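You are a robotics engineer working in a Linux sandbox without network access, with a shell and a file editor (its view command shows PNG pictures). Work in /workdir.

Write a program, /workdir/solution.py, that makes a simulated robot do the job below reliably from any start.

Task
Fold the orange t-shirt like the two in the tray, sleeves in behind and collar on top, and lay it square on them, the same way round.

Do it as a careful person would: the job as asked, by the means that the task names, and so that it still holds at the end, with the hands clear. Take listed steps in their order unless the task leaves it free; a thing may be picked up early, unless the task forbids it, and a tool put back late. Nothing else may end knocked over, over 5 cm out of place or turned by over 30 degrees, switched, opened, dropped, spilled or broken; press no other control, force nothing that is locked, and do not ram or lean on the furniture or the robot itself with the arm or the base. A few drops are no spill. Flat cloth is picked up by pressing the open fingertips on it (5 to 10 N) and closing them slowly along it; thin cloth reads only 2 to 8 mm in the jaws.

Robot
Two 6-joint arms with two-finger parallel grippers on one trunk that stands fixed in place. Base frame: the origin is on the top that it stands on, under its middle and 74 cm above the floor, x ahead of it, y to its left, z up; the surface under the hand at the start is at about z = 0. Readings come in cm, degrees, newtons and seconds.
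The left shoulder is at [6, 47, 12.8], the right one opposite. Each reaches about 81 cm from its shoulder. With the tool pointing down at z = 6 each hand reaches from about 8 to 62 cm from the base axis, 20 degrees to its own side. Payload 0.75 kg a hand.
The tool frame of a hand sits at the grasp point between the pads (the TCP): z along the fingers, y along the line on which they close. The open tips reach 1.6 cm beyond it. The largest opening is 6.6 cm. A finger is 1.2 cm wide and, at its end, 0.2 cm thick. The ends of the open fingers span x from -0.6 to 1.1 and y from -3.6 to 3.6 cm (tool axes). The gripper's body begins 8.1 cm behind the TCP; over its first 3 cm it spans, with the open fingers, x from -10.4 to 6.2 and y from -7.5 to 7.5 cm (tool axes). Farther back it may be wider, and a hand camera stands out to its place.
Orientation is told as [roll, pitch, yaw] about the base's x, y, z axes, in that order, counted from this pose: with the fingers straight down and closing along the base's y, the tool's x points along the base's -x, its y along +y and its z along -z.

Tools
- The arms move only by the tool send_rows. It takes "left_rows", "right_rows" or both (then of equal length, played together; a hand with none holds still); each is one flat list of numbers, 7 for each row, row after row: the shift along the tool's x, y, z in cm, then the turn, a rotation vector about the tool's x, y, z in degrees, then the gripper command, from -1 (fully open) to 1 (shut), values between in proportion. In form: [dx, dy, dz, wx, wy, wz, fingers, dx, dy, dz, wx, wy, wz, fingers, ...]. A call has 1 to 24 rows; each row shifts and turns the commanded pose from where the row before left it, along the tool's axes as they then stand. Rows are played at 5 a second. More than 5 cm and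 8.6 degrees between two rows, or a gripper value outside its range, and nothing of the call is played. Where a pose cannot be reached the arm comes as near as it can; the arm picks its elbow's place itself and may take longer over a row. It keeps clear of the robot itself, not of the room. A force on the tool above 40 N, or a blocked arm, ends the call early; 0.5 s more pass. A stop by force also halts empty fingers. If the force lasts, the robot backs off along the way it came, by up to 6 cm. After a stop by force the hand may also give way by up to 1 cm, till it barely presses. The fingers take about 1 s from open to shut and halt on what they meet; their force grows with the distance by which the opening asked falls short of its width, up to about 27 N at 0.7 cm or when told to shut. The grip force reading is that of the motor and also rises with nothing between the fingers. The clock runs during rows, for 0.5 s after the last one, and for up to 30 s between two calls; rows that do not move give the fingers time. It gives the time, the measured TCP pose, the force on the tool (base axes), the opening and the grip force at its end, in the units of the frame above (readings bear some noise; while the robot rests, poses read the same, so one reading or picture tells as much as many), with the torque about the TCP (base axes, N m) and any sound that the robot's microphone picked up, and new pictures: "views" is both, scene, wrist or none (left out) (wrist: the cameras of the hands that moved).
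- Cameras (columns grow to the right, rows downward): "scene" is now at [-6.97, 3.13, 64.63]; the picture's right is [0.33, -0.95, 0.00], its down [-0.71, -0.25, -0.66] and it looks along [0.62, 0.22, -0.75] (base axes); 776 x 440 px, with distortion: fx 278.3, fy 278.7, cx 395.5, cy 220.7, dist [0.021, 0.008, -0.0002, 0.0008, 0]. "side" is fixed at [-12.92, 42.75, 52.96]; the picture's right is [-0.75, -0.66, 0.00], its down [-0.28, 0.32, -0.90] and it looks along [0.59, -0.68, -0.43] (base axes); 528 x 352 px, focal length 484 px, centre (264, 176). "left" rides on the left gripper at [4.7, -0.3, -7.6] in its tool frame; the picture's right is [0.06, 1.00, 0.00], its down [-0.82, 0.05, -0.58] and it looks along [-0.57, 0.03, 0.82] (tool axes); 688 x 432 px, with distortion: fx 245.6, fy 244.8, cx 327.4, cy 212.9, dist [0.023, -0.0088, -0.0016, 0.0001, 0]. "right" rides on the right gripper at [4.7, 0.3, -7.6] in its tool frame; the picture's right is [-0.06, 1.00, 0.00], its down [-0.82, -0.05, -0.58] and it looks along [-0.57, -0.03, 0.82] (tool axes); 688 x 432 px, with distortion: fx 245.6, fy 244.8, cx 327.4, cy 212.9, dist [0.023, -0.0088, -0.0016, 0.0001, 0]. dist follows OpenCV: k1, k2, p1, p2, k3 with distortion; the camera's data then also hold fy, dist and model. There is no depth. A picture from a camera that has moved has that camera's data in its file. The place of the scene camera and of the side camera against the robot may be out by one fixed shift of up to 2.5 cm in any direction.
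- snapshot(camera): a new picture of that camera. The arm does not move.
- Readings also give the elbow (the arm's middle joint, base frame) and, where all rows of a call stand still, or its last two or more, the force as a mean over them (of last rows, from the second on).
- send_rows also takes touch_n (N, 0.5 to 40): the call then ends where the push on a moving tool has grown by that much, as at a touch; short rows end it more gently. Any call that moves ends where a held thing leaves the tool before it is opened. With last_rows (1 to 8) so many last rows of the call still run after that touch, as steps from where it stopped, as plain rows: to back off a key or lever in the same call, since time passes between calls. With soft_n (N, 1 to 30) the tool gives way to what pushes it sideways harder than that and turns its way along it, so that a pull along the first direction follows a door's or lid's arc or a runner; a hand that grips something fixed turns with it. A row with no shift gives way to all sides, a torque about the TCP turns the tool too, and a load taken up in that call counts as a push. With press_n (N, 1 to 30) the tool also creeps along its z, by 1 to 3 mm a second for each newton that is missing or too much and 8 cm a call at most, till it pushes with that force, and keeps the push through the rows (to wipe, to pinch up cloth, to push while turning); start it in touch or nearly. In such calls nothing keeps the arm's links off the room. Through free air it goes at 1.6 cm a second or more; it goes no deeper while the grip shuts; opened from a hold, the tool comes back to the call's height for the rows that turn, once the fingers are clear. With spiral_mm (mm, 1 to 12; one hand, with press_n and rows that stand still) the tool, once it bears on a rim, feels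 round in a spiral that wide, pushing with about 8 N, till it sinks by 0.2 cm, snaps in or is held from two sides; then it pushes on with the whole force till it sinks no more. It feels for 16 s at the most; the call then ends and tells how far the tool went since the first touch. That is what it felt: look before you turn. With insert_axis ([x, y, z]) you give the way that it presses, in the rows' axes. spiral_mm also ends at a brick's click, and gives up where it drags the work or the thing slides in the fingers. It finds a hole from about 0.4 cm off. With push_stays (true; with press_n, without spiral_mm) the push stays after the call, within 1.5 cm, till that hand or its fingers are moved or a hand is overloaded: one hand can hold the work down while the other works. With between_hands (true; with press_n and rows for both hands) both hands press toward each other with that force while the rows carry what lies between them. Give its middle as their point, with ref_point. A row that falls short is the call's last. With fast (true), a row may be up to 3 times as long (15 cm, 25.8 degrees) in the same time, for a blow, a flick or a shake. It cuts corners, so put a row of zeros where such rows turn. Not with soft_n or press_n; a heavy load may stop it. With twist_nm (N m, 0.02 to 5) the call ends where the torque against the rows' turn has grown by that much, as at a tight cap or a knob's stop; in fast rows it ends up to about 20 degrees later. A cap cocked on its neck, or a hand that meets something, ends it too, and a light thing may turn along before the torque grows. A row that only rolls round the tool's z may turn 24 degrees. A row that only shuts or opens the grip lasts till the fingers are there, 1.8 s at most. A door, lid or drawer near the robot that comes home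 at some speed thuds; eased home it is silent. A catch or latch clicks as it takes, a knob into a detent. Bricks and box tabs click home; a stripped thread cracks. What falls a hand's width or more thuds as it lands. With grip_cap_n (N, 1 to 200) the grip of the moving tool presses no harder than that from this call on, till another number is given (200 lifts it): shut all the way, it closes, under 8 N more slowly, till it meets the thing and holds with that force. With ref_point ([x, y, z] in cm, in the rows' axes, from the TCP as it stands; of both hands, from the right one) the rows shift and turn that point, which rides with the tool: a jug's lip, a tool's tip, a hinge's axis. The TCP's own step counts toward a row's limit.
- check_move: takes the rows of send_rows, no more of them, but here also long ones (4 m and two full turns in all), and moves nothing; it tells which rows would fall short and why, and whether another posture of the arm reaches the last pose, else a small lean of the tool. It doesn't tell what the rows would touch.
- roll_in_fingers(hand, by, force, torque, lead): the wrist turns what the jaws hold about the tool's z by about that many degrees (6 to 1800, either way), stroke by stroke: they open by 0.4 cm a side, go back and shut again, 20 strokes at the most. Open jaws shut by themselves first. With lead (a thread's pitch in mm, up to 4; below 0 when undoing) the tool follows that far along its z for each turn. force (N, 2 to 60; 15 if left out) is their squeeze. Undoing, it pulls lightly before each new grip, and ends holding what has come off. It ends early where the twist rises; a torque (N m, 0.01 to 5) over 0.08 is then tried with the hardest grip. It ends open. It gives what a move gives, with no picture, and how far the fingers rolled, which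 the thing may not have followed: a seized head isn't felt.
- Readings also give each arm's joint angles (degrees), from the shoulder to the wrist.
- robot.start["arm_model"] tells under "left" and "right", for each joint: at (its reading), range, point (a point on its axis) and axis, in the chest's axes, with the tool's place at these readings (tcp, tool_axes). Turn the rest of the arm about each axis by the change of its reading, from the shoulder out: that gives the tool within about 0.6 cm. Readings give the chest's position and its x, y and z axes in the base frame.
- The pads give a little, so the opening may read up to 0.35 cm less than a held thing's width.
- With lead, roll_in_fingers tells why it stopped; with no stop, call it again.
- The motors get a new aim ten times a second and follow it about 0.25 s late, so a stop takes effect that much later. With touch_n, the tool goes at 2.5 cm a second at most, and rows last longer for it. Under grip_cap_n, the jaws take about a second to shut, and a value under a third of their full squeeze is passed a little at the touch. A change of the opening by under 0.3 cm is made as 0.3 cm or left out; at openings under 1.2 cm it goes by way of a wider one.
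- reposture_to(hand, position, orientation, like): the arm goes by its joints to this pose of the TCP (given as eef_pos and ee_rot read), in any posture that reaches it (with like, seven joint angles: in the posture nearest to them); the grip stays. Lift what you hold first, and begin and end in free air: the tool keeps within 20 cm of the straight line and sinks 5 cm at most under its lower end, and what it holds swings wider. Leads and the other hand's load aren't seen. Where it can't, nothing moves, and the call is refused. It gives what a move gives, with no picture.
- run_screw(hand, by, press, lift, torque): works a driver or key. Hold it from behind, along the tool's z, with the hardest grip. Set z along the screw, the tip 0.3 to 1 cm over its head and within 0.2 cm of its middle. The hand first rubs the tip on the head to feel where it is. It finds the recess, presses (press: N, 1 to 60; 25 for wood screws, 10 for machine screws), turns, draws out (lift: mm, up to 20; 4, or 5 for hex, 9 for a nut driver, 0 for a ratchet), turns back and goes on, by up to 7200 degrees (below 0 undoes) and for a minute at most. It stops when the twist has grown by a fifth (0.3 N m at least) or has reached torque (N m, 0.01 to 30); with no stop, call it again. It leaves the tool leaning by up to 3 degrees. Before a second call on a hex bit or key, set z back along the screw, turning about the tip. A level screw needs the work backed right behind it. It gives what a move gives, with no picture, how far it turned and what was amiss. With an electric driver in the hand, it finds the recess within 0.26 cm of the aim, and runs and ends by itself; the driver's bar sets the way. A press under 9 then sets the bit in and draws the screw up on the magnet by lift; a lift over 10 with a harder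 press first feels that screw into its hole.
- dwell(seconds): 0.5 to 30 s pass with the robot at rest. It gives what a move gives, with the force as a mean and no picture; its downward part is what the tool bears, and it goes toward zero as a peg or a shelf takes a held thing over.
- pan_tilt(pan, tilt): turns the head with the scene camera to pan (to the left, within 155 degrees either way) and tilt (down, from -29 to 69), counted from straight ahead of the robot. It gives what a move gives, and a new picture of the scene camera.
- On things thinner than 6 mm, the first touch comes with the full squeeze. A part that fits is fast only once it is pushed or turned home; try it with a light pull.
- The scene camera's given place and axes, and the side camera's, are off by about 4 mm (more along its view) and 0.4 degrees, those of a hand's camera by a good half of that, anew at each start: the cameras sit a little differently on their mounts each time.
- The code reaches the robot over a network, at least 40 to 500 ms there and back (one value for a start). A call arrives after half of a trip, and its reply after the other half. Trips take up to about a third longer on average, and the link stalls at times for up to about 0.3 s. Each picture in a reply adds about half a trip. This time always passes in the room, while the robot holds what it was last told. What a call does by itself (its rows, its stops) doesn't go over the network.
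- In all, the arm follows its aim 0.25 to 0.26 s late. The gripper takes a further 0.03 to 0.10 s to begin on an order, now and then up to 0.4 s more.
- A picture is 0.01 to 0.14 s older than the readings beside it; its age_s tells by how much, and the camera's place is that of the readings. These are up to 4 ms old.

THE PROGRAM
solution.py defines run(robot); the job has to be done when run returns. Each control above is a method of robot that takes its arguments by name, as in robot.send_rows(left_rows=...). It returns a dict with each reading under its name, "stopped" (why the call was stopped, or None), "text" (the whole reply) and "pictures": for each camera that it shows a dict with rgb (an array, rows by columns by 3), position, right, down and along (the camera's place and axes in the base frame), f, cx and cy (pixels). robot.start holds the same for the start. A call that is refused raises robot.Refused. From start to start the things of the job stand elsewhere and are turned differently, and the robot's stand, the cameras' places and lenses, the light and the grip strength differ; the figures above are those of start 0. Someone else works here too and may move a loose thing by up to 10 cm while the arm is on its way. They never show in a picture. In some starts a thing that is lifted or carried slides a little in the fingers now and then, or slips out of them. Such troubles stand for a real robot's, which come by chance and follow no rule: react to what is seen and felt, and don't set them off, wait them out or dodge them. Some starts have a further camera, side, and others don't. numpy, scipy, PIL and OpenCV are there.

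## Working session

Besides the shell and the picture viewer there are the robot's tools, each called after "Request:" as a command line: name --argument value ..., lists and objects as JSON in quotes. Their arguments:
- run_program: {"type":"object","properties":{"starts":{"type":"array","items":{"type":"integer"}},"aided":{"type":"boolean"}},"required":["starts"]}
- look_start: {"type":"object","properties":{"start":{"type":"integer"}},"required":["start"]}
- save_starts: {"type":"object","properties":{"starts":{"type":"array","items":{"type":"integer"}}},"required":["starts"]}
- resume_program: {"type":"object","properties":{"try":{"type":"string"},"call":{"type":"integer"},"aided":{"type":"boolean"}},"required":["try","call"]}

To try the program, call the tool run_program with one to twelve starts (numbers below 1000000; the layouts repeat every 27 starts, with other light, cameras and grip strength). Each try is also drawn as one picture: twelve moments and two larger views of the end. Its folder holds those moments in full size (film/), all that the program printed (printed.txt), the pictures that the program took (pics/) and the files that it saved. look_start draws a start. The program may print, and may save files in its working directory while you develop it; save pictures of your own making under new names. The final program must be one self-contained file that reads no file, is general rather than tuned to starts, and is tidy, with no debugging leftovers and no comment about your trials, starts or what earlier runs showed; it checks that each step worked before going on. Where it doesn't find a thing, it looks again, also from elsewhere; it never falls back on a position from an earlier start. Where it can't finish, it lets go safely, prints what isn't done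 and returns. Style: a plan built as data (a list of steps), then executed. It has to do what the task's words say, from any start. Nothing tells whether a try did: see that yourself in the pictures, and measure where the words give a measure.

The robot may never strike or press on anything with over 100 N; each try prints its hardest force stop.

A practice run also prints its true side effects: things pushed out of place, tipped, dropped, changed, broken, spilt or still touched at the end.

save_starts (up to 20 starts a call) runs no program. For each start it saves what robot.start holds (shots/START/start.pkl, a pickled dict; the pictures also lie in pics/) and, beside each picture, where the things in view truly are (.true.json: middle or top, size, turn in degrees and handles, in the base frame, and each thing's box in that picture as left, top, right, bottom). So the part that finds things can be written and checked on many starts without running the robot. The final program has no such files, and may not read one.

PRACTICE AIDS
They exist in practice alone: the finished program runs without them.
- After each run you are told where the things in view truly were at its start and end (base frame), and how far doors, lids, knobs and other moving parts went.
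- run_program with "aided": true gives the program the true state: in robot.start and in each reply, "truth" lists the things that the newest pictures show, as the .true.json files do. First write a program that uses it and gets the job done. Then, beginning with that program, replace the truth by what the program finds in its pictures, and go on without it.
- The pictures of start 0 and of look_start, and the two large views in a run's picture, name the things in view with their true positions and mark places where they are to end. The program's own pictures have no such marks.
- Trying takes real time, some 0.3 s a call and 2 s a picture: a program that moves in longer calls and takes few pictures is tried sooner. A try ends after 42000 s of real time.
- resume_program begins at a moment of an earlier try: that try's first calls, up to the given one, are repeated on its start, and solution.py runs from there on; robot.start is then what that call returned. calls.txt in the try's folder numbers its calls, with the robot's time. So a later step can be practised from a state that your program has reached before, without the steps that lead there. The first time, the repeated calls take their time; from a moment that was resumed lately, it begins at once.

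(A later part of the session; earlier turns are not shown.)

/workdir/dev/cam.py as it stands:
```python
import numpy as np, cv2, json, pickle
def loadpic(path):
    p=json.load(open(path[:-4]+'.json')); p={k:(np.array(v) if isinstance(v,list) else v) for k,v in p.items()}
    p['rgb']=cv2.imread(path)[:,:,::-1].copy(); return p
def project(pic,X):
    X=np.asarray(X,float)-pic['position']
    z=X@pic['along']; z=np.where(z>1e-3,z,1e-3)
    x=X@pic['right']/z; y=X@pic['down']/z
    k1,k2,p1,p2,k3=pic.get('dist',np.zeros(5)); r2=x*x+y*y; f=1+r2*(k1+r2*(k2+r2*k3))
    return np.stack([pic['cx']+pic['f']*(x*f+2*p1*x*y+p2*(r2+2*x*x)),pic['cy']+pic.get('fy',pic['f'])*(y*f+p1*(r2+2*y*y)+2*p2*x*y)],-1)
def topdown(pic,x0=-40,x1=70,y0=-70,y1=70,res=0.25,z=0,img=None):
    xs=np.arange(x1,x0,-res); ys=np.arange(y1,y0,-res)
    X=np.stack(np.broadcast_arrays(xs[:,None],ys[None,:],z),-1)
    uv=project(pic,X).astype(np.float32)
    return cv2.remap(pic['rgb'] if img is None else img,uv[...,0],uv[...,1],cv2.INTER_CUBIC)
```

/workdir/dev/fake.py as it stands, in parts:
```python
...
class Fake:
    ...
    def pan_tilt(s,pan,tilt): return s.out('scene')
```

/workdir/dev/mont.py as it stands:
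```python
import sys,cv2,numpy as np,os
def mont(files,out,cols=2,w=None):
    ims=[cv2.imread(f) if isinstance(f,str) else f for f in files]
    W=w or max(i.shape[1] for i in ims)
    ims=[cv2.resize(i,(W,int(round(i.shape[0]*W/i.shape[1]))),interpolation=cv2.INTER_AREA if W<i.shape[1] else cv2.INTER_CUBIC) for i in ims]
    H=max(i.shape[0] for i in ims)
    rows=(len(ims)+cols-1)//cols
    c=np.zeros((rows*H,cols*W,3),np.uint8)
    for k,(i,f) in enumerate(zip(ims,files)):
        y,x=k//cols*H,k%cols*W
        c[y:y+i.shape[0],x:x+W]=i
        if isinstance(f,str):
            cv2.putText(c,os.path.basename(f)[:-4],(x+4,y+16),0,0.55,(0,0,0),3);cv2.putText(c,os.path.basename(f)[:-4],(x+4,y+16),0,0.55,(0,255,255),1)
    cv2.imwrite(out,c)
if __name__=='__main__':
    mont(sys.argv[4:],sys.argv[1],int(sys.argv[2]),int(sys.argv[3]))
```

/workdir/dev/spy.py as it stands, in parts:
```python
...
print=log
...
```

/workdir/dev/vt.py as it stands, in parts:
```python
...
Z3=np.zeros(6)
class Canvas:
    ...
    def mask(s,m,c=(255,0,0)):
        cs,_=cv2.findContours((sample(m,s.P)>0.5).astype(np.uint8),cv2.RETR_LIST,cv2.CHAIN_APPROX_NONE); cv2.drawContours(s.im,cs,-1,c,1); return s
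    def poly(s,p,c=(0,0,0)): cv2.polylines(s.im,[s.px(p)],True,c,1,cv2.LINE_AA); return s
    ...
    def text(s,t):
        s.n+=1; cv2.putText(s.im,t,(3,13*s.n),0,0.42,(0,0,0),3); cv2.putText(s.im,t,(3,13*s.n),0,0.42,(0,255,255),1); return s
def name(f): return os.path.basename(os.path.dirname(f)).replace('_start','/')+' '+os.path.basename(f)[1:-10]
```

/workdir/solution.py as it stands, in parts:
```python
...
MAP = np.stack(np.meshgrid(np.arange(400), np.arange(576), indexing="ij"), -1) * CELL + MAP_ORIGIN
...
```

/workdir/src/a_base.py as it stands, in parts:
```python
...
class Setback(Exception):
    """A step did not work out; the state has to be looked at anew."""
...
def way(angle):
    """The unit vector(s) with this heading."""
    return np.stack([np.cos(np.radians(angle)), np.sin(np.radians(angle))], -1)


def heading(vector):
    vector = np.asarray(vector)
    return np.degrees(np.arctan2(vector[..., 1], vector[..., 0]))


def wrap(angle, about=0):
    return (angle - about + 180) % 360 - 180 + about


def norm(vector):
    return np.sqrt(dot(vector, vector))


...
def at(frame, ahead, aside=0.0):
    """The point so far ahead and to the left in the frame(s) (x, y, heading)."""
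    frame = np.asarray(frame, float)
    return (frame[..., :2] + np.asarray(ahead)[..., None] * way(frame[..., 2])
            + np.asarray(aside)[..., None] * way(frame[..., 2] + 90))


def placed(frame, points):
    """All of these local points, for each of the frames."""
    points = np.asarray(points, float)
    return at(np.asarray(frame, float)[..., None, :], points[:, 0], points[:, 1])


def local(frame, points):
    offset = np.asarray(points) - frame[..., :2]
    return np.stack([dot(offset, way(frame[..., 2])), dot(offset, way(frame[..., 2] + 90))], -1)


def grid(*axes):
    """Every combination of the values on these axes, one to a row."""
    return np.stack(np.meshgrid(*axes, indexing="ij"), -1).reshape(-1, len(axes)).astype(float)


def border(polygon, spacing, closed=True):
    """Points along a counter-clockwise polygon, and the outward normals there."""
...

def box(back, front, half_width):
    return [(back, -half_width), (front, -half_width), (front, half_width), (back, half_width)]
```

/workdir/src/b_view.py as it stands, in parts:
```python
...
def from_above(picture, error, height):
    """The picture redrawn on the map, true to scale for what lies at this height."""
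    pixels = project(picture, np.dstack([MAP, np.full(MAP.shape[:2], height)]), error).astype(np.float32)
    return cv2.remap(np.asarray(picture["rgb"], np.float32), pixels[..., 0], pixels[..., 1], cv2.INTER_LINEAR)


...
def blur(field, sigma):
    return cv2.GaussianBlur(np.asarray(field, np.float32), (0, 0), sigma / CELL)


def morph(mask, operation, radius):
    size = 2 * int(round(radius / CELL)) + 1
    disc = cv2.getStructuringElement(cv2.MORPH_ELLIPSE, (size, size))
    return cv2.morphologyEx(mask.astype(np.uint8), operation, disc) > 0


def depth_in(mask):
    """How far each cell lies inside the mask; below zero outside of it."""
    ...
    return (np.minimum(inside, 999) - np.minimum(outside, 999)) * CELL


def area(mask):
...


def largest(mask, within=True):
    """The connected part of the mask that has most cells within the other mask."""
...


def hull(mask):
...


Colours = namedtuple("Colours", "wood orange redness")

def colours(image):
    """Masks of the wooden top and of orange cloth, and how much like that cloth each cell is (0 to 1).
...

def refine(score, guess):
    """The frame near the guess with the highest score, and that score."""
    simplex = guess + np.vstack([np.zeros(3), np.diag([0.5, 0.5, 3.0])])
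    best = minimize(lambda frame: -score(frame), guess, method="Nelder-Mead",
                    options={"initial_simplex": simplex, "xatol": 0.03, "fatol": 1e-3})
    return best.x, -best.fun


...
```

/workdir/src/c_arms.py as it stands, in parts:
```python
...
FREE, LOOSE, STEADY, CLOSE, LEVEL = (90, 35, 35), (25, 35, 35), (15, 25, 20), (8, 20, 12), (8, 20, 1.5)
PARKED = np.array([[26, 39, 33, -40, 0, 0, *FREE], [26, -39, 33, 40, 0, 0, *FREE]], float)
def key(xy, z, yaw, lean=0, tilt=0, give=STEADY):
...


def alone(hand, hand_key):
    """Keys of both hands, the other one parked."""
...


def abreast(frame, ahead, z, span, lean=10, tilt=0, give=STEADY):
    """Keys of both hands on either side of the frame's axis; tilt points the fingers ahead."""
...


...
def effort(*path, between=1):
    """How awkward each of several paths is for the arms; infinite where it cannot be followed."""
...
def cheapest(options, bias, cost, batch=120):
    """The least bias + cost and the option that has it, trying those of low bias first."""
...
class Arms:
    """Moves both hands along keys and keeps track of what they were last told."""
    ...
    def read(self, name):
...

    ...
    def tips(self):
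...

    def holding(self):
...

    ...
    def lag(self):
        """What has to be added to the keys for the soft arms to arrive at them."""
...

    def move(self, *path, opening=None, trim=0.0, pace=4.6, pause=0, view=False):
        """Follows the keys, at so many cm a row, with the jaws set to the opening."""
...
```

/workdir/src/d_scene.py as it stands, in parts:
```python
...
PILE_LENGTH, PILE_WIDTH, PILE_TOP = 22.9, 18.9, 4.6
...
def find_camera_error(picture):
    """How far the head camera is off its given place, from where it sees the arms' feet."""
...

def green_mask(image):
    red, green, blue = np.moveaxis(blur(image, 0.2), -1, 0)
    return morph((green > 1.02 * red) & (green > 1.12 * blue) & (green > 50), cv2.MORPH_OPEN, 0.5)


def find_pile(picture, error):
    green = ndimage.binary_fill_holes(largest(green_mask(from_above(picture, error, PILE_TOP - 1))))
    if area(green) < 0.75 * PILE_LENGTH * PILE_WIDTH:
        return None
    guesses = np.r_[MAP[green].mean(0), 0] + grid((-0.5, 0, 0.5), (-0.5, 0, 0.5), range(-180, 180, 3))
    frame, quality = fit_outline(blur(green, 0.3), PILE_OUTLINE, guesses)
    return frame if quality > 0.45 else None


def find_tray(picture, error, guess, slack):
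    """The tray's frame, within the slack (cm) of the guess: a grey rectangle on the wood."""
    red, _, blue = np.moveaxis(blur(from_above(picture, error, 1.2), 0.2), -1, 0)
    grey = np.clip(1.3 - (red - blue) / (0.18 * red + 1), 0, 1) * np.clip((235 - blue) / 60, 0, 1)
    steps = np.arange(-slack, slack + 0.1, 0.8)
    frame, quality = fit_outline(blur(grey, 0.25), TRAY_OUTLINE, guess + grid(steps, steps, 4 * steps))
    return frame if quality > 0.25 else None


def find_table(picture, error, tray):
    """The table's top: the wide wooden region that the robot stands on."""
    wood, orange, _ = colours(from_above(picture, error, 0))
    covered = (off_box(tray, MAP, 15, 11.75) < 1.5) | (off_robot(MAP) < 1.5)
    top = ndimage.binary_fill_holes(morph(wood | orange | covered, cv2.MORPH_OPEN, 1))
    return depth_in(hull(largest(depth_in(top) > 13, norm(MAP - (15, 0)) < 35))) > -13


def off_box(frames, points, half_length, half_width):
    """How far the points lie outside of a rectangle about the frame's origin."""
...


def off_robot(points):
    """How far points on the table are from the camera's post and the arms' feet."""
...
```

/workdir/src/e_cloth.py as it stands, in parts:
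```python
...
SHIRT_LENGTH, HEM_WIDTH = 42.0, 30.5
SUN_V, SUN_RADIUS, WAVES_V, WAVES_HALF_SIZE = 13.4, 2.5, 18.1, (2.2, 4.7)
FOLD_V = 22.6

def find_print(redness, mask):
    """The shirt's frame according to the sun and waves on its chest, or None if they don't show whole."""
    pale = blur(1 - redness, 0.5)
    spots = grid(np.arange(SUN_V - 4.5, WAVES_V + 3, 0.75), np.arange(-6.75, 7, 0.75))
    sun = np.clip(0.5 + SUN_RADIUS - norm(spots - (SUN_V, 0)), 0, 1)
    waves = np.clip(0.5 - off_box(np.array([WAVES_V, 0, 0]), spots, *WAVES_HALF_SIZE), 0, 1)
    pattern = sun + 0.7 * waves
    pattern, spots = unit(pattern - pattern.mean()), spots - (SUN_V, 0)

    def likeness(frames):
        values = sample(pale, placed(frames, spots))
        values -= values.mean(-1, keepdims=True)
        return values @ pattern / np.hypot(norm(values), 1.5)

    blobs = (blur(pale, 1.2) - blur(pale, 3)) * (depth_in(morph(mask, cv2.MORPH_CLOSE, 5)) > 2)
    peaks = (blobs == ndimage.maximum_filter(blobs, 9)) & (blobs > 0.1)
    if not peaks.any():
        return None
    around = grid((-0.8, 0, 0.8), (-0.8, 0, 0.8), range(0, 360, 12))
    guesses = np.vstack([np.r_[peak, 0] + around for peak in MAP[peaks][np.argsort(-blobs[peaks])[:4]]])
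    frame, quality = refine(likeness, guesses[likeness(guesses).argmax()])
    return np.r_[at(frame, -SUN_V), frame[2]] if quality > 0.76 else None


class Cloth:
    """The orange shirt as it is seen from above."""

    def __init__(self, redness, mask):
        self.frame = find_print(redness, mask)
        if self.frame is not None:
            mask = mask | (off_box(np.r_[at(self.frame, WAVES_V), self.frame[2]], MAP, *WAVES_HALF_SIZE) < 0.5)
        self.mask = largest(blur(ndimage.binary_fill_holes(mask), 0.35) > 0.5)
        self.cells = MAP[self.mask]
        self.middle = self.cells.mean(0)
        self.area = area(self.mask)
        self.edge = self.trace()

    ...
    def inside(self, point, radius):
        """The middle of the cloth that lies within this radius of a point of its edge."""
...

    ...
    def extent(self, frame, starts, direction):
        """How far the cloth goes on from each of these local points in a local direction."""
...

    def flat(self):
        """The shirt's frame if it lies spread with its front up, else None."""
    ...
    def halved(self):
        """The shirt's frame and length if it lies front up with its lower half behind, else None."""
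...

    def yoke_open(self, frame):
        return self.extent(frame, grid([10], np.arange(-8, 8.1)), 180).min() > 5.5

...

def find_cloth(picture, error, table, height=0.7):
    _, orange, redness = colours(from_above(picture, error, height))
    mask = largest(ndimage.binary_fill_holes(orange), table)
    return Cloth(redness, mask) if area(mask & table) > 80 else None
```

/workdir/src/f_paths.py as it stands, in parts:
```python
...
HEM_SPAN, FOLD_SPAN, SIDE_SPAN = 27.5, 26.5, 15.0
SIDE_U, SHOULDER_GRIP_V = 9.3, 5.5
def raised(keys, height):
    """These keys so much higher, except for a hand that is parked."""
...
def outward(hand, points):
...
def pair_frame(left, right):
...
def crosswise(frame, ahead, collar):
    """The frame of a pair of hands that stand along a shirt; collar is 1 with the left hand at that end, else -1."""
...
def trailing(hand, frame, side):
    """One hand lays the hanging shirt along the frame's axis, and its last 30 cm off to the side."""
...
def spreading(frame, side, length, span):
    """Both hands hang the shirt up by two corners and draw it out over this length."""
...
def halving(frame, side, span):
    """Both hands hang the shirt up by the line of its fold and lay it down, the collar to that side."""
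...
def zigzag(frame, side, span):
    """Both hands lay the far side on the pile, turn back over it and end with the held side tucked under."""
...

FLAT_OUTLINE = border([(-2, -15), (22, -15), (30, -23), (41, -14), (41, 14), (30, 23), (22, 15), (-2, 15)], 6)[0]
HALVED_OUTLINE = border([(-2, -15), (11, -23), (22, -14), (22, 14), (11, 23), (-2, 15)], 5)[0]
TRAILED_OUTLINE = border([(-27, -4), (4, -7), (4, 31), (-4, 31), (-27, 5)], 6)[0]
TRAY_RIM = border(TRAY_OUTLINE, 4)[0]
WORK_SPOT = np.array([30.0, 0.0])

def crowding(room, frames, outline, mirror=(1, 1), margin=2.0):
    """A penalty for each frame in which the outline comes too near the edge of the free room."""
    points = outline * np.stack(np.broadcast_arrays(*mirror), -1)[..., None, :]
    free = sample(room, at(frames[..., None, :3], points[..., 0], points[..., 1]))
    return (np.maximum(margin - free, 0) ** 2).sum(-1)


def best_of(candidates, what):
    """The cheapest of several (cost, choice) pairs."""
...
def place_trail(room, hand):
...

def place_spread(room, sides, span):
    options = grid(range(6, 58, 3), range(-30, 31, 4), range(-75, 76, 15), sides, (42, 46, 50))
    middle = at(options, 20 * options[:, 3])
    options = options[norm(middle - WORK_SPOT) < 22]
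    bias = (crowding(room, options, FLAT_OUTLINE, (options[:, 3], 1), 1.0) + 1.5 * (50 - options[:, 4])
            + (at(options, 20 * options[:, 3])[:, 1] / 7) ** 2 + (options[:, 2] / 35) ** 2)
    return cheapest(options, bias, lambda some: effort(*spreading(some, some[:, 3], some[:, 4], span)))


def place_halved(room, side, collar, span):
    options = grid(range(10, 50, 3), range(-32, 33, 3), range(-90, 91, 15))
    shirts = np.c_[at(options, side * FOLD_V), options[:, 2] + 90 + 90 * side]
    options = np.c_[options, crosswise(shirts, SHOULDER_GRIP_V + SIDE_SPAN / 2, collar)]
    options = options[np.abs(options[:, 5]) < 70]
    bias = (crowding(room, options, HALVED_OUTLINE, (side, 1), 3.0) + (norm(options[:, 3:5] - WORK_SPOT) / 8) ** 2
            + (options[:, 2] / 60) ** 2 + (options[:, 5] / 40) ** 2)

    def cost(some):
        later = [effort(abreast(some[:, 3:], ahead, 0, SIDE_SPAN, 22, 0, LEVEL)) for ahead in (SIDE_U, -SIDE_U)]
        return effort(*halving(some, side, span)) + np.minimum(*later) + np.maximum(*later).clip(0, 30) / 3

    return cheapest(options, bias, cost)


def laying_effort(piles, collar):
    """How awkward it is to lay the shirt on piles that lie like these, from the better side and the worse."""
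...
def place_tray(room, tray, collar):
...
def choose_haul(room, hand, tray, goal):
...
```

View /workdir/tmp/m.png

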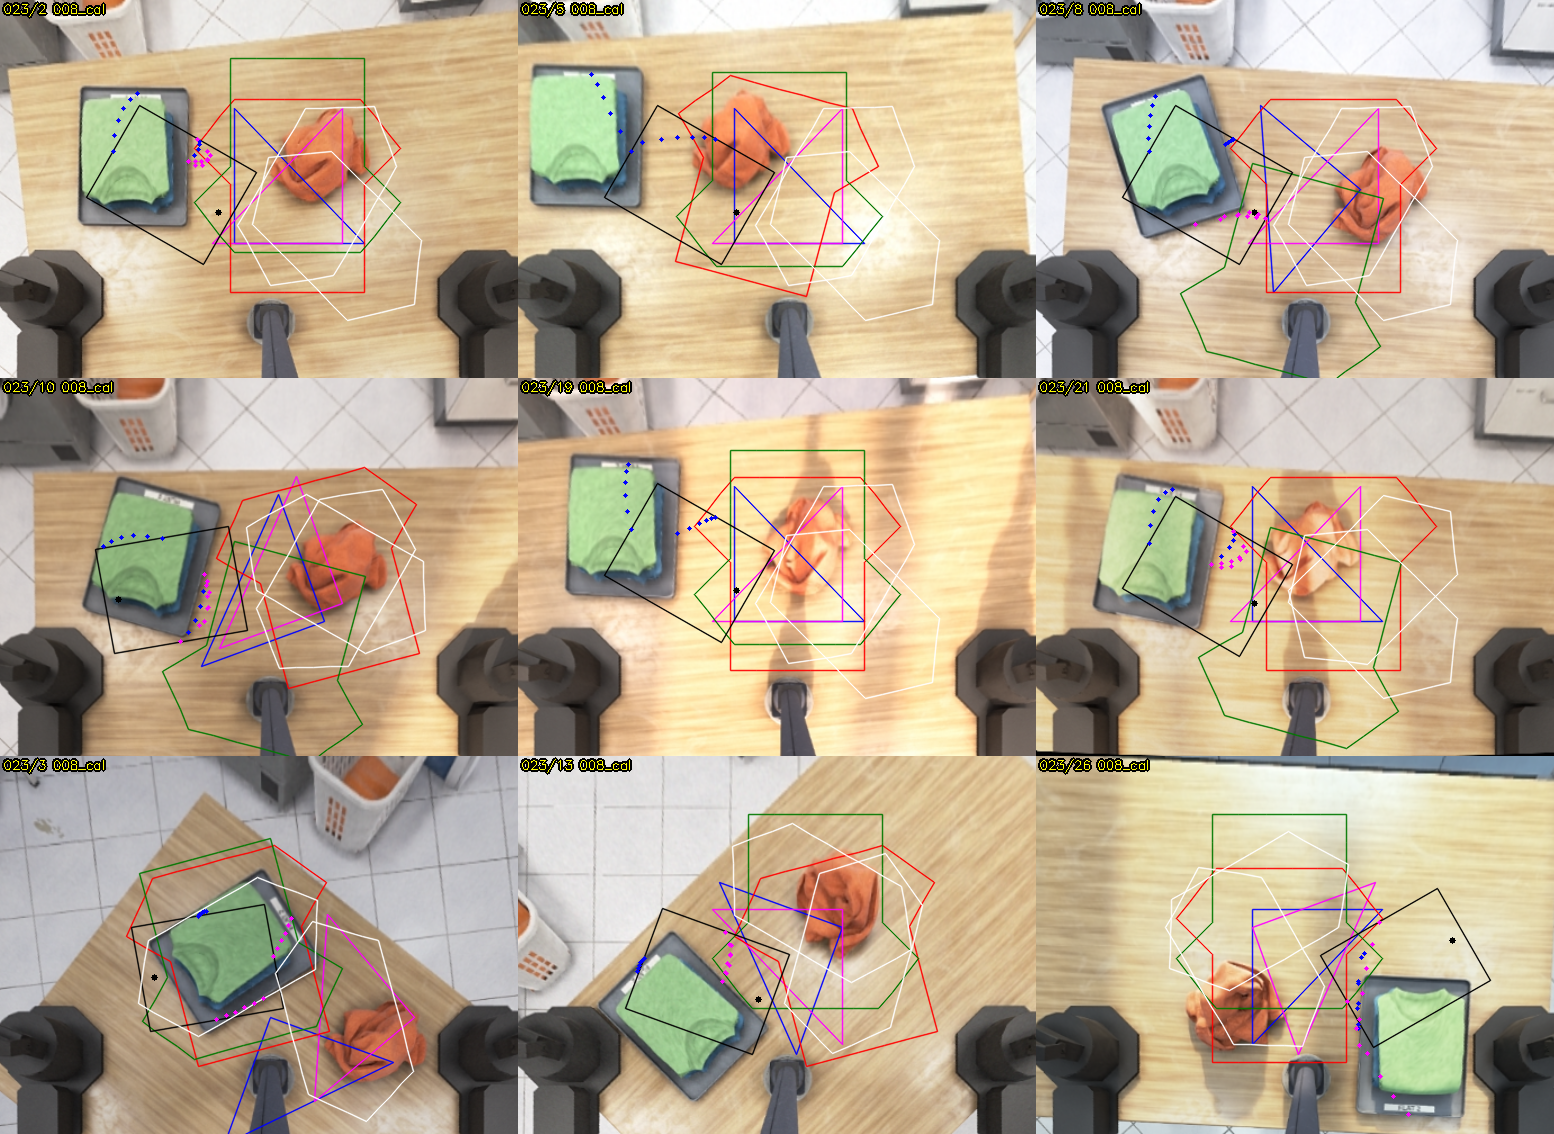

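```bash
cd /workdir; python3 - <<'E'
p='src/f_paths.py'; s=open(p).read()
a=s.index('FLAT_OUTLINE ='); b=s.index('TRAY_RIM')
s=s[:a]+'''FLAT_SPOTS = covering([(-2, -15), (22, -15), (30, -22), (40, -14), (40, 14), (30, 22), (22, 15), (-2, 15)], 6)
HALVED_SPOTS = covering([(-2, -15), (11, -23), (22, -14), (22, 14), (11, 23), (-2, 15)], 5)
TRAILED_SPOTS = covering([(-27, -4), (4, -7), (4, 31), (-4, 31), (-27, 5)], 6)
'''+s[b:]
s=s.replace('FLAT_OUTLINE','FLAT_SPOTS').replace('HALVED_OUTLINE','HALVED_SPOTS').replace('TRAILED_OUTLINE','TRAILED_SPOTS')
s=s.replace('''def crowding(room, frames, outline, mirror=(1, 1), margin=2.0):
    """A penalty for each frame in which the outline comes too near the edge of the free room."""
    points = outline *''','''def crowding(room, frames, spots, mirror=(1, 1), margin=2.0):
    """A penalty for each frame in which these spots come too near the edge of the free room."""
    points = spots *''')
a=s.index('def place_spread'); b=s.index('def place_halved')
s=s[:a]+'''def place_spread(room, sides, span):
    options = grid(range(6, 58, 2), range(-30, 31, 4), range(-75, 76, 15), sides, (42, 46, 50))
    options = options[norm(at(options, 20 * options[:, 3]) - WORK_SPOT) < 22]
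    side, length = options[:, 3:].T
    hanging = at(options[:, None], (side * length)[:, None], np.arange(-15, 16, 5))
    bias = (crowding(room, options, FLAT_SPOTS, (side, 1), 1.0) + (np.maximum(3 - off_robot(hanging), 0) ** 2).sum(-1)
            + 1.5 * (50 - length) + (at(options, 20 * side)[:, 1] / 7) ** 2 + (options[:, 2] / 35) ** 2)
    return cheapest(options, bias, lambda some: effort(*spreading(some, some[:, 3], some[:, 4], span)))


'''+s[b:]
open(p,'w').write(s)
p='src/a_base.py'; s=open(p).read()
s=s.replace('''def box(back''','''def covering(polygon, spacing):
    """Points all over a polygon that is nearly convex."""
    middle = np.mean(polygon, 0)
    return np.vstack([border(middle + share * (polygon - middle), spacing)[0] for share in (1, 0.65, 0.25)])


def box(back''')
open(p,'w').write(s)
p='src/d_scene.py'; s=open(p).read()
s=s.replace('def find_pile(picture, error):','def find_pile(picture, error, headings=range(-180, 180, 3)):').replace('(-0.5, 0, 0.5), range(-180, 180, 3))','(-0.5, 0, 0.5), headings)')
open(p,'w').write(s)
E
cat > src/g_job.py <<'E'
# ---------------------------------------------------------------- the job

VIEWS = ((0, 60), (25, 52), (-25, 52), (0, 69))
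BOTH = np.array([True, True])
PACKET_HEIGHT = PILE_TOP + 1.3


class Job:
    """What is known of the scene, and what the robot can do in it."""

    def __init__(self, robot):
        self.robot, self.arms = robot, Arms(robot)
        self.view = self.picture = self.error = self.table = self.clear = None
        self.home = self.tray = self.pile_in_tray = self.cloth = None
        self.tray_taken = False
        self.hem_put = self.far_from = None
        self.blind_spreads = 0

    # ------------------------------------------------ looking

    def look(self):
        """Parks the arms and finds everything anew, turning the head while something is missing."""
        self.arms.move(PARKED, view=self.view == VIEWS[0])
        reply = self.arms.reading
        for view in VIEWS:
            if view != self.view:
                reply, self.view = self.robot.pan_tilt(pan=view[0], tilt=view[1]), view
            self.picture = reply["pictures"]["scene"]
            if self.locate():
                return
        self.cloth = None

    def locate(self):
        if self.error is None:
            self.error = find_camera_error(self.picture)
        if self.error is None or not self.locate_tray():
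            return False
        if self.table is None:
            self.table = find_table(self.picture, self.error, self.tray)
            self.clear = np.minimum(depth_in(self.table), off_robot(MAP))
        self.cloth = find_cloth(self.picture, self.error, self.table)
        if self.on_pile():
            self.cloth = find_cloth(self.picture, self.error, self.table, PACKET_HEIGHT)
        return self.cloth is not None

    def locate_tray(self):
        headings = np.arange(-180, 180, 3) if self.tray is None else self.tray[2] + np.arange(-75, 76, 3)
        pile = find_pile(self.picture, self.error, headings)
        guess, slack = (self.tray, 10.4) if pile is None else (pile, 3.2)
        tray = None if guess is None else find_tray(self.picture, self.error, guess, slack)
        if tray is None:
            return False
        self.tray = tray
        if pile is not None:
            self.pile_in_tray = np.r_[local(tray, pile[:2]), pile[2] - tray[2]]
        if not self.tray_taken:
            self.home = tray
        return True

    def pile(self):
        return np.r_[at(self.tray, *self.pile_in_tray[:2]), self.tray[2] + self.pile_in_tray[2]]

    def room(self, *trays):
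        """How far each cell is from the table's edge, the robot and the tray, also in these other places."""
        return np.minimum.reduce([self.clear] + [off_box(tray, MAP, 15, 11.75) for tray in (self.tray, *trays)])

    def tray_room(self):
        return self.clear if self.cloth is None or self.on_pile() else np.minimum(self.clear, -depth_in(self.cloth.mask))

    def check_unmoved(self):
        """Compares the newest picture with the one that the movement was planned on."""
        before, now = (from_above(p, self.error, 2) for p in (self.picture, self.arms.reading["pictures"]["scene"]))
        for what, find in (("shirt", lambda image: colours(image).orange), ("tray", green_mask)):
            fresh = find(now) & self.table & ~morph(hull(largest(find(before), self.table)), cv2.MORPH_DILATE, 1)
            if area(morph(fresh, cv2.MORPH_OPEN, 0.5)) > 15:
                raise Setback(f"the {what} has been moved")

    # ------------------------------------------------ what holds

    def found(self):
        return self.cloth is not None

    def on_pile(self):
        return self.found() and norm(self.cloth.middle - self.tray[:2]) < 9

    def has_room(self):
        return self.found() and off_box(self.tray, WORK_SPOT, 15, 11.75) > 11

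    def hem(self):
        """The ends of the edge to spread the shirt by: its hem where the print tells it, else the edge last laid."""
        hem = None
        if self.cloth.frame is not None:
            corners = [(SHIRT_LENGTH, HEM_WIDTH / 2), (SHIRT_LENGTH, -HEM_WIDTH / 2)]
            hem = self.cloth.hem(placed(self.cloth.frame, corners), (8, 8))
        if hem is None and self.hem_put is not None and self.blind_spreads < 2:
            hem = self.cloth.hem(*self.hem_put)
        return hem

    def hem_shows(self):
        return self.has_room() and self.hem() is not None

    def lies_flat(self):
        return self.has_room() and self.cloth.flat() is not None

    def lies_halved(self):
        return self.found() and self.cloth.halved() is not None

    def collar_hand(self):
        return 1 if wrap(self.cloth.frame[2]) < 0 else -1

    def tray_in_reach(self):
        return self.lies_halved() and laying_effort(self.pile(), self.collar_hand()) < 22

    def lies_on_pile(self):
        return self.on_pile() and self.cloth.covers(self.pile())

    def tray_at_home(self):
        return self.tray is None or (norm((self.tray - self.home)[:2]) < 2 and abs(wrap((self.tray - self.home)[2])) < 9)

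    def finished(self):
        return self.lies_on_pile() and self.tray_at_home()

    # ------------------------------------------------ gripping

    def pinch(self, keys, opening, force, clearance=9):
        """Presses the open fingertips on the cloth at these keys with this force, and shuts them."""
        hands = (keys != PARKED).any(-1)
        self.arms.move(raised(keys, clearance + 3), raised(keys, clearance - 6), opening=opening, view=True)
        self.check_unmoved()
        trim = np.c_[self.arms.lag()[:, :2].clip(-1, 1), [-0.6, -0.6]] * hands[:, None]
        for _ in range(5):
            self.arms.move(keys, trim=trim)
            missing = (force - self.arms.read("wrist_force")[:, 2]) * hands
            if missing.max() <= 0:
                break
            trim[:, 2] -= np.minimum(0.9, (missing + 2) / 9) * (missing > 0)
        self.shut(hands, "shirt")

    def shut(self, hands, what):
        self.arms.move(opening=np.where(hands, 0, self.arms.opening), trim=self.arms.trim)
        self.check_holding(hands, what)

    def check_holding(self, hands=BOTH, what="shirt"):
        if not self.arms.holding()[hands].all():
            raise Setback(f"a hand has no hold on the {what}")

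    def release(self, opening, away):
        """Opens the jaws and draws the fingers out of the cloth, this way and then up."""
        self.arms.move(opening=opening, trim=self.arms.trim)
        keys = self.arms.keys.copy()
        keys[(keys != PARKED).any(-1), :3] += np.r_[away, 1.0]
        self.arms.move(keys, raised(keys, 8), trim=self.arms.trim)

    def pair_for(self, points):
        """The frame in which the two hands best reach these two points."""
        frames = [pair_frame(*order) for order in (points, points[::-1])]
        span = norm(points[0] - points[1])
        return best_of([(effort(abreast(frame, 0, 0, span, 5, 0, LEVEL)) + (frame[2] / 45) ** 2, frame)
                        for frame in frames], "reach both ends of the edge"), span

    def let_go(self):
        """Frees both hands; a shirt that hangs from them is first laid on the table by one."""
        aloft = self.arms.holding() & (self.arms.tips()[:, 2] > 10)
        if aloft.any():
            hand = int(aloft[1])
            self.arms.move(opening=np.where(np.arange(2) == hand, 0, 4))
            self.arms.move(alone(hand, self.arms.keys[hand]))
            self.trail(hand, best_of([place_trail(self.room(), hand)], "lay the shirt down"))
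        elif self.arms.tips()[:, 2].min() < 15:
            self.release(np.maximum(self.arms.opening, 2.6), (0, 0))

    # ------------------------------------------------ the steps

    def search(self):
        self.error = self.table = None

    def make_room(self):
        places = np.r_[0, 0, self.home[2]] + grid(range(6, 46, 3), range(-44, 45, 3), range(-45, 46, 15))
        penalty = (5 * crowding(self.tray_room(), places, TRAY_RIM) + norm(places - self.home) / 10
                   + np.maximum(17 - off_box(places, WORK_SPOT, 15, 11.75), 0) ** 2)
        self.slide_tray(places[penalty.argmin()])

    def trail_out(self):
        """Hangs the shirt from one point, so that a corner falls lowest, and lays it out."""
        cloth = self.cloth
        heaped = self.far_from is None or self.on_pile()
        if heaped:
            point, z, yaws = cloth.middle, 6.3 if self.on_pile() else 3.8, np.arange(0, 360, 30)
        else:
            tip = cloth.edge[norm(cloth.edge[:, None] - self.far_from).sum(-1).argmax()]
            point = cloth.inside(tip, 3.5)
            z, yaws = 0, heading(tip - point) + np.array([0, 180])
        choices = []
        for hand in (0, 1):
            turned = wrap(yaws - outward(hand, point))
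            grips = alone(hand, key(point, z, outward(hand, point) + turned, give=(25, 20, 3)))
            costs = effort(raised(grips, 12), grips, between=0) + (turned / 90) ** 2
            cost, place = place_trail(self.room(), hand)
            choices.append((costs.min() + cost, (hand, grips[costs.argmin()], place)))
        hand, grip, place = best_of(choices, "pick the shirt up")
        self.hem_put = None
        if heaped:
            self.pinch(grip, 4.5, -20, clearance=15)
        else:
            self.pinch(grip, 4, 9)
        self.trail(hand, place)
        if heaped:
            self.hem_put = None

    def trail(self, hand, place):
        hang, corner, end = trailing(hand, place, place[3])
        self.arms.move(raised(self.arms.keys, max(18 - self.arms.keys[hand, 2], 0)), hang, pause=1)
        self.check_holding(hand)
        self.far_from = np.array([corner[hand, :2], end[hand, :2]])
        self.arms.move(corner, end, pace=4)
        self.release(4, 2 * way(place[2] + 90 * place[3]))
        self.hem_put, self.blind_spreads = (self.far_from, (9, 6)), 0

    def spread(self):
        """Hangs the shirt from both ends of its hem and draws it flat; turns it over if it lay spread, back up."""
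        points = np.array([self.cloth.inside(corner, 3.8) for corner in self.hem()])
        pair, span = self.pair_for(points)
        side = np.sign(local(pair, self.cloth.middle)[0])
        sides = [side] if self.cloth.frame is not None else [-side] if self.blind_spreads else [1, -1]
        place = best_of([place_spread(self.room(), sides, HEM_SPAN)], "spread the shirt")
        hang, *draw = spreading(place, *place[3:], HEM_SPAN)
        self.pinch(abreast(pair, 0, 0, span, 5, 0, LEVEL), 4, 9)
        self.arms.move(abreast(pair, 4 * side, 15, span), hang, pause=1)
        self.check_holding()
        self.arms.move(*draw, pace=3.7)
        self.release(3, -3 * place[3] * way(place[2]))
        self.far_from = draw[-1][:, :2]
        self.hem_put, self.blind_spreads = (self.far_from, (5, 5)), self.blind_spreads + 1

    def fold_half(self):
        shirt = self.cloth.flat()
        widths = [min(self.cloth.extent(shirt, [(FOLD_V, 0)], side)[0], 16) - 2.2 for side in (90, -90)]
        pair, span = self.pair_for(at(shirt, FOLD_V, widths * np.array([1, -1])))
        side = np.sign(local(pair, shirt[:2])[0])
        choices = []
        for collar in (1, -1):
            tray_cost, berth = place_tray(self.clear, self.tray, collar)
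            cost, place = place_halved(self.room(berth), side, collar, span)
            choices.append((tray_cost + cost, place))
        place = best_of(choices, "fold the shirt in half")
        hang, *lay = halving(place, side, span + 0.4)
        self.pinch(abreast(pair, 0, 0, span, 5, 0, LEVEL), 4, 9)
        self.hem_put = None
        self.arms.move(abreast(pair, 0, 22, span + 0.4), raised(hang, 5), hang)
        self.check_holding()
        self.arms.move(*lay, pace=3)
        self.release(2.2, -3 * side * way(place[2]))
        self.far_from = lay[-1][:, :2]

    def draw_tray(self):
        self.slide_tray(best_of([place_tray(self.tray_room(), self.tray, self.collar_hand())], "lay the shirt on the pile"))

    def fold_sides(self):
        (shirt, length), collar = self.cloth.halved(), self.collar_hand()
        span = length - 2.4 - SHOULDER_GRIP_V
        pair = crosswise(shirt, SHOULDER_GRIP_V + span / 2, collar)
        over_pile = crosswise(self.pile(), SHOULDER_GRIP_V + (span - length) / 2, collar)
        choices = []
        for side in (1, -1):
            grips = abreast(pair, -side * SIDE_U, 0, span, 22, 0, LEVEL)
            sleeve = self.cloth.extent(pair, [(0, 0)], 90 + 90 * side)[0]
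            cost = effort(grips) + effort(*zigzag(over_pile, side, span)) + np.clip(22 - sleeve, 0, 6)
            choices.append((cost, (side, grips)))
        side, grips = best_of(choices, "fold the sides in")
        touch, turn, middle, end = zigzag(over_pile, side, span + 0.3)
        self.pinch(grips, 6.4, 18)
        self.arms.move(abreast(pair, -side * 3, 10, span, 22, 0, CLOSE), abreast(pair, 0, 33, span, 22, 0, CLOSE),
                       raised(touch, 2), pause=3, view=True)
        self.check_holding()
        self.arms.move(touch, turn, trim=self.arms.lag(), pace=2.5, view=True)
        self.arms.move(middle, end, trim=self.arms.lag() * (0, 0, 1), pace=2.5)
        self.arms.move(trim=self.arms.lag(), view=True)
        self.release(2.4, -4 * side * way(over_pile[2]))

    def return_tray(self):
        self.slide_tray(self.home)

    def slide_tray(self, goal):
        grip, *haul = best_of([choose_haul(self.tray_room(), hand, self.tray, goal) for hand in (0, 1)], "move the tray")
        hands = (grip != PARKED).any(-1)
        self.arms.move(raised(grip, 12), raised(grip, 3), opening=2.6, view=True)
        self.check_unmoved()
        self.arms.move(grip, trim=np.c_[self.arms.lag()[:, :2], [-0.4, -0.4]] * hands[:, None])
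        self.shut(hands, "tray")
        self.tray_taken = True
        self.arms.move(*haul, pace=2.5)
        self.tray = np.array(goal)
        self.release(2.4, (0, 0))


# ---------------------------------------------------------------- the plan

Step = namedtuple("Step", "name act holds tries")

PLAN = [
    Step("find the shirt and the tray", Job.search, Job.found, 2),
    Step("have the middle of the table free", Job.make_room, Job.has_room, 6),
    Step("bring out the shirt's hem", Job.trail_out, Job.hem_shows, 16),
    Step("spread the shirt, front up", Job.spread, Job.lies_flat, 16),
    Step("fold its lower half behind", Job.fold_half, Job.lies_halved, 6),
    Step("draw the tray within reach of both hands", Job.draw_tray, Job.tray_in_reach, 10),
    Step("fold the sleeves in behind and lay the shirt on the pile", Job.fold_sides, Job.lies_on_pile, 5),
    Step("put the tray back", Job.return_tray, Job.finished, 6),
]


def attempt(job, act, name):
    """Does one thing, frees the hands if it goes wrong, and looks at the result."""
    for action in (act, Job.let_go, Job.let_go):
        try:
            action(job)
            job.look()
            return
        except (Setback, job.robot.Refused) as trouble:
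            print(f"Setback while trying to {name}: {trouble}")


def run(robot):
    job = Job(robot)
    tries_left = [step.tries for step in PLAN]
    attempt(job, Job.search, "look at the table")
    while True:
        due = next((index + 1 for index in reversed(range(len(PLAN))) if PLAN[index].holds(job)), 0)
        if due == len(PLAN):
            print("The shirt lies folded on the pile, and the tray is in its place.")
            return
        if not all(tries_left[due:]):
            break
        tries_left[due] -= 1
        attempt(job, PLAN[due].act, PLAN[due].name)
    for _ in range(tries_left[-1]):
        if not job.tray_at_home():
            attempt(job, Job.return_tray, PLAN[-1].name)
    undone = PLAN[due:-1] if job.tray_at_home() else PLAN[due:]
    print("Not done: " + "; ".join(step.name for step in undone))
E
python3 - <<'E'
p='/workdir/src/e_cloth.py'; s=open(p).read()
s=s.replace('''    def yoke_open(self''','''    def covers(self, pile):
        """Whether the shirt lies folded square on the pile, collar up and the same way round."""
        if self.frame is None or abs(wrap(self.frame[2] - pile[2])) > 15:
            return False
        points = local(pile, self.edge)
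        overhang = np.r_[points.max(0), -points.min(0)] - np.tile([PILE_LENGTH / 2, PILE_WIDTH / 2], 2)
        return np.abs(overhang).max() < 2.2 and abs(local(pile, at(self.frame, 5))[1]) < 2.5

    def yoke_open(self''')
open(p,'w').write(s)
E
cat > tmp/pv.py <<'E'
exec(open('dev/vt.py').read())
ims=[]
for f,h in (('runs/015_start19/v009_half_scene.png',.7),('runs/020_start19/v015_end_scene.png',5.9),('runs/017_start19/v012_end_scene.png',5.9),(glob.glob('runs/010_start28/v016*scene.png')[0],.7)):
    p=loadpic(f); im=from_above(p,Z3,h); w,o,r=colours(im)
    ims.append(Canvas(im,10,52,-40,45,9,name(f)).mask(o).im); ims.append(Canvas(np.dstack([r*255]*3),10,52,-40,45,9).im)
    if '28' in f: print(np.percentile(((im[...,0]-im[...,1])/(im[...,0]+1))[norm(MAP-(30,-5))<22],[10,50,70,80,90,99]))
mont(ims,'tmp/m.png',2)
E
python3 tmp/pv.py
```

```text
[0.02478127 0.0627142  0.30205054 0.31397082 0.32597968 0.37617708]
```

View /workdir/tmp/m.png

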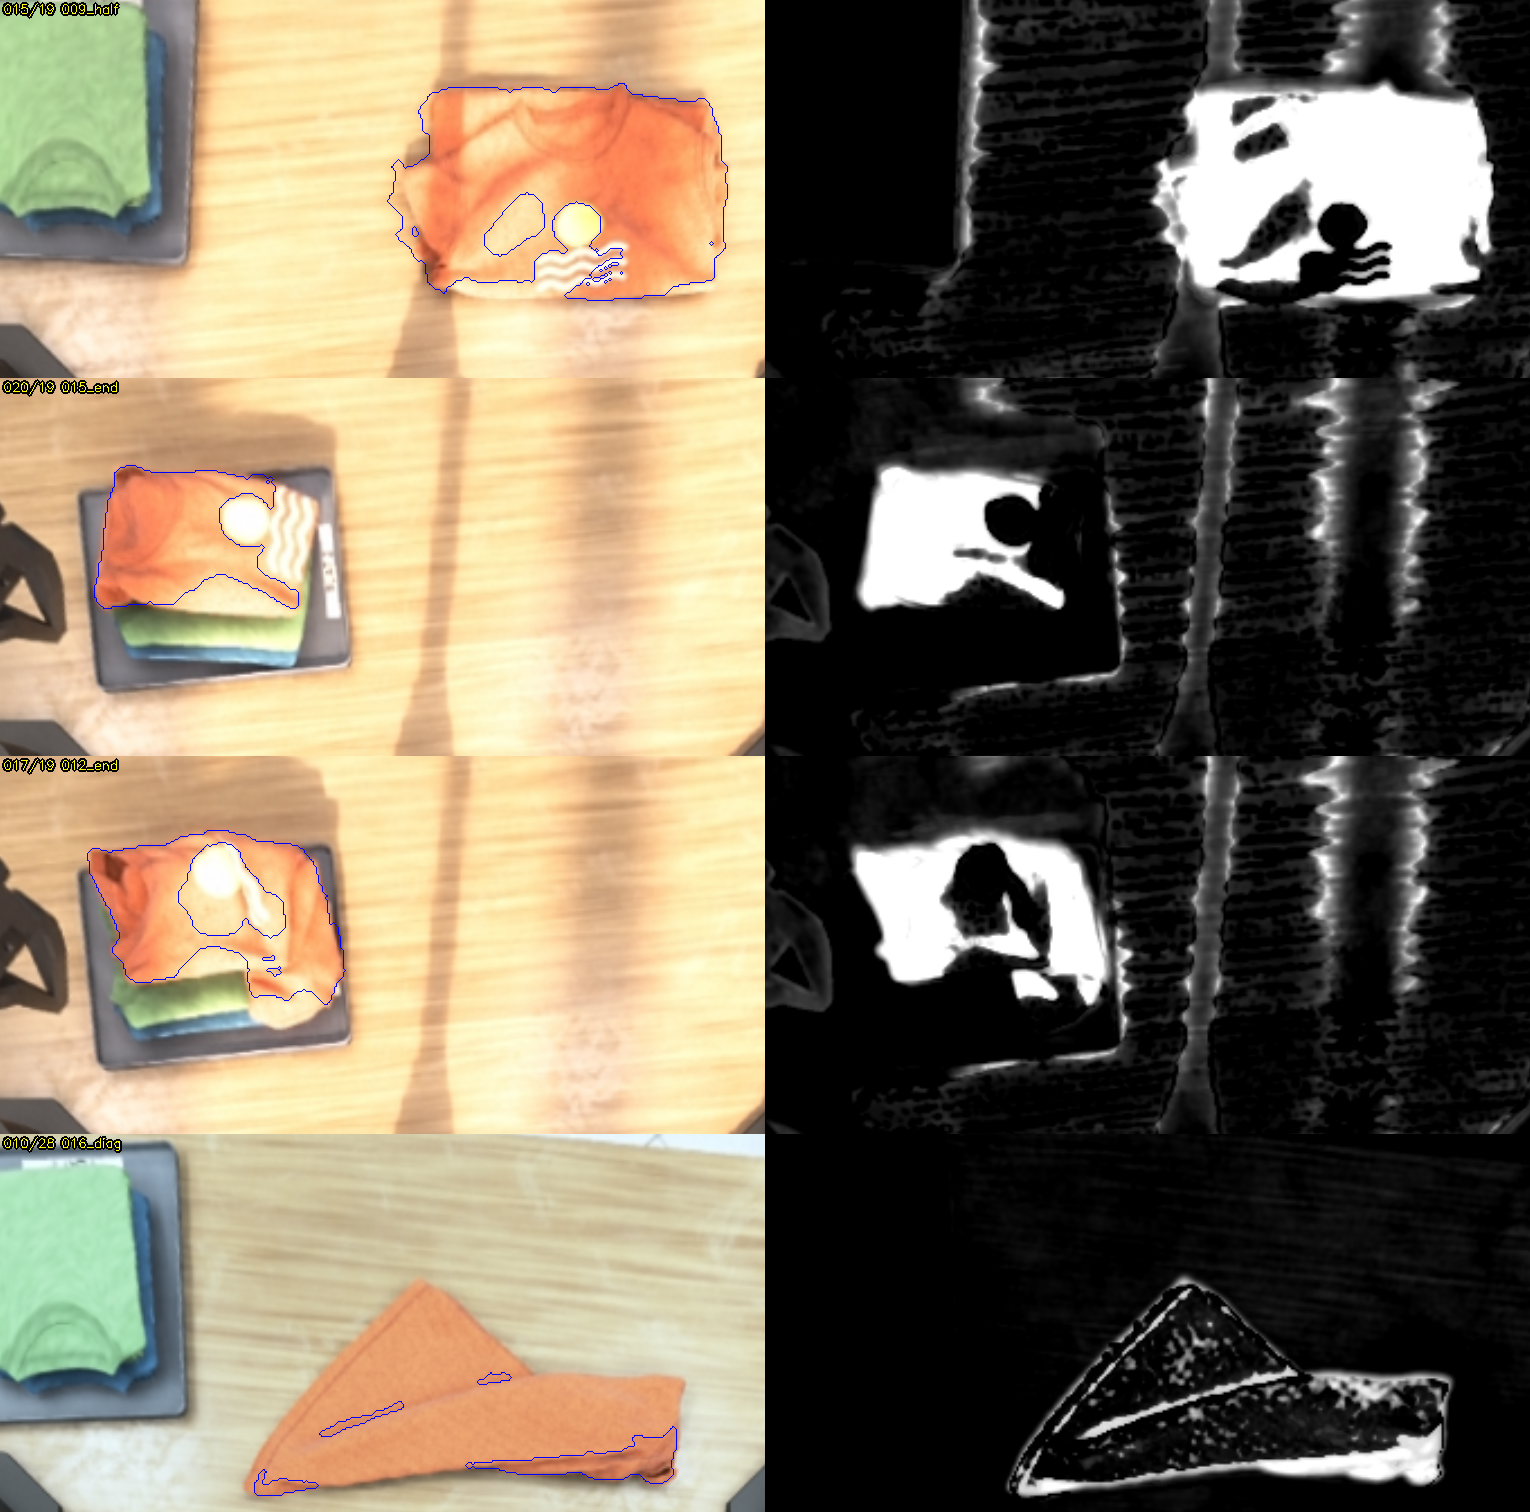

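```bash
cd /workdir; python3 - <<'E'
p='src/b_view.py'; s=open(p).read()
a=s.index('Colours = '); b=s.index('def refine')
s=s[:a]+'''def channels(image):
    return np.moveaxis(blur(image, 0.2), -1, 0)


def warm_mask(image):
    red, green, blue = channels(image)
    return (red > 45) & (red - blue > 0.13 * red) & (green > 0.85 * blue) & (green < 1.04 * red)


def green_mask(image):
    red, green, blue = channels(image)
    return morph((green > 1.02 * red) & (green > 1.12 * blue) & (green > 50), cv2.MORPH_OPEN, 0.5)


class Palette:
    """Tells orange cloth from the wooden top in the light of this room.

    Strong light pales the cloth to the colour of the wood, but for a given level of
    green it stays the redder of the two, so the wood's red is learnt level by level.
    """

    def __init__(self, image):
        red, green, _ = channels(image)
        warm = warm_mask(image) & (norm(MAP - (15, 0)) < 55)
        self.vivid = np.median(green[warm] / red[warm]) - 0.2
        cloth = hull(largest(morph(warm & (green < self.vivid * red), cv2.MORPH_CLOSE, 2)))
        wood = warm & ~morph(cloth, cv2.MORPH_DILATE, 2.5)
        bins = (green[wood] // 4).astype(int)
        levels = np.flatnonzero(np.bincount(bins, minlength=1) > 60)
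        levels = levels[levels > 22]
        self.greens = np.r_[0, levels * 4 + 2, 256]
        self.reds = np.r_[0, [np.percentile(red[wood][bins == level], 45) for level in levels], 256]

    def orange_mask(self, image):
        red, green, blue = channels(image)
        wood_red = np.interp(green, self.greens, self.reds)
        redness = (red - wood_red) / np.maximum(np.minimum(0.54 * wood_red, 0.8 * (255 - wood_red)), 6)
        orange = morph(warm_mask(image) & (red > 1.25 * blue) & (redness > 0.5), cv2.MORPH_OPEN, 0.3)
        sure = morph(orange & ((redness > 0.9) | (green < self.vivid * red)), cv2.MORPH_OPEN, 0.75)
        orange &= morph(sure, cv2.MORPH_DILATE, 1.5)
        return orange | morph(orange, cv2.MORPH_CLOSE, 1.5) & (red > 249) & (wood_red > 249)


'''+s[b:]
open(p,'w').write(s)
p='src/d_scene.py'; s=open(p).read()
a=s.index('def green_mask'); b=s.index('def find_pile'); s=s[:a]+s[b:]
s=s.replace("np.moveaxis(blur(from_above(picture, error, 1.2), 0.2), -1, 0)","channels(from_above(picture, error, 1.2))")
s=s.replace("    wood, orange, _ = colours(from_above(picture, error, 0))\n","").replace("morph(wood | orange | covered,","morph(warm_mask(from_above(picture, error, 0)) | covered,")
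open(p,'w').write(s)
p='src/e_cloth.py'; s=open(p).read()
s=s.replace("def find_print(redness, mask):","def find_print(image, mask):").replace("    pale = blur(1 - redness, 0.5)\n","""    red, green, _ = channels(image)
    pale = green / (red + 1)
    pale = blur(np.interp(pale, (np.percentile(pale[mask], 55), 0.97), (0, 1)), 0.5)
""").replace("WAVES_V + 3, 0.75","WAVES_V + 2, 0.75").replace("def __init__(self, redness, mask):\n        self.frame = find_print(redness, mask)","def __init__(self, image, mask):\n        self.frame = find_print(image, mask)")
a=s.index('def find_cloth')
s=s[:a]+'''def find_cloth(picture, error, palette, table, height=0.7):
    image = from_above(picture, error, height)
    mask = largest(ndimage.binary_fill_holes(palette.orange_mask(image)), table)
    return Cloth(image, mask) if area(mask & table) > 80 else None


'''
s=s.replace("mask = mask | (off_box(np.r_[at(self.frame, WAVES_V), self.frame[2]], MAP, *WAVES_HALF_SIZE) < 0.5)","mask = mask | (off_box(np.r_[at(self.frame, WAVES_V), self.frame[2]], MAP, *WAVES_HALF_SIZE) < 0.5)\n            mask |= morph(mask, cv2.MORPH_CLOSE, 12) & (norm(MAP - at(self.frame, WAVES_V)) < 8)")
open(p,'w').write(s)
p='src/g_job.py'; s=open(p).read()
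s=s.replace("self.error, self.table)","self.error, self.palette, self.table)").replace("self.error, self.table, PACKET","self.error, self.palette, self.table, PACKET")
s=s.replace("self.error = self.table = self.clear = None","self.error = self.palette = self.table = self.clear = None")
s=s.replace("            self.table = find_table(","            self.palette = Palette(from_above(self.picture, self.error, 0))\n            self.table = find_table(")
s=s.replace("lambda image: colours(image).orange","self.palette.orange_mask")
open(p,'w').write(s)
E
cat > tmp/pv.py <<'E'
exec(open('dev/vt.py').read())
_r=refine; Q=[]
def refine(s,g):
    r=_r(s,g); Q.append(r[1]); return r
ims=[]
fs=[('runs/015_start19/v009_half_scene.png',.7),('runs/020_start19/v015_end_scene.png',5.9),('runs/017_start19/v012_end_scene.png',5.9)]+[(f,.7) for f in sorted(glob.glob('runs/011_*/*flat_scene.png'))+sorted(glob.glob('runs/010_*/*diag_scene.png'))]
for f,h in fs[:24]:
    s=int(f.split('start')[1].split('/')[0]); g=f'runs/023_start{s}/v008_cal_scene.png'
    pal=Palette(from_above(loadpic(g if os.path.exists(g) else f'shots/{s}/pics/000_scene.png'),Z3,0))
    p=loadpic(f); Q.clear(); c=find_cloth(p,Z3,pal,norm(MAP-(25,0))<40,h)
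    cv=Canvas(from_above(p,Z3,h),2,58,*((-40,26) if h<1 else (-15,51)),4,name(f))
    if c: 
        cv.mask(c.mask).text(' '.join(f'{q:.2f}' for q in Q)+f' flat {c.flat() is not None} half {c.halved() is not None}')
        if c.frame is not None: cv.poly(placed(c.frame,box(0,22.6,9.4)))
    ims.append(cv.im)
mont(ims,'tmp/m.png',6)
E
python3 tmp/pv.py
```

```text
(no output)
```

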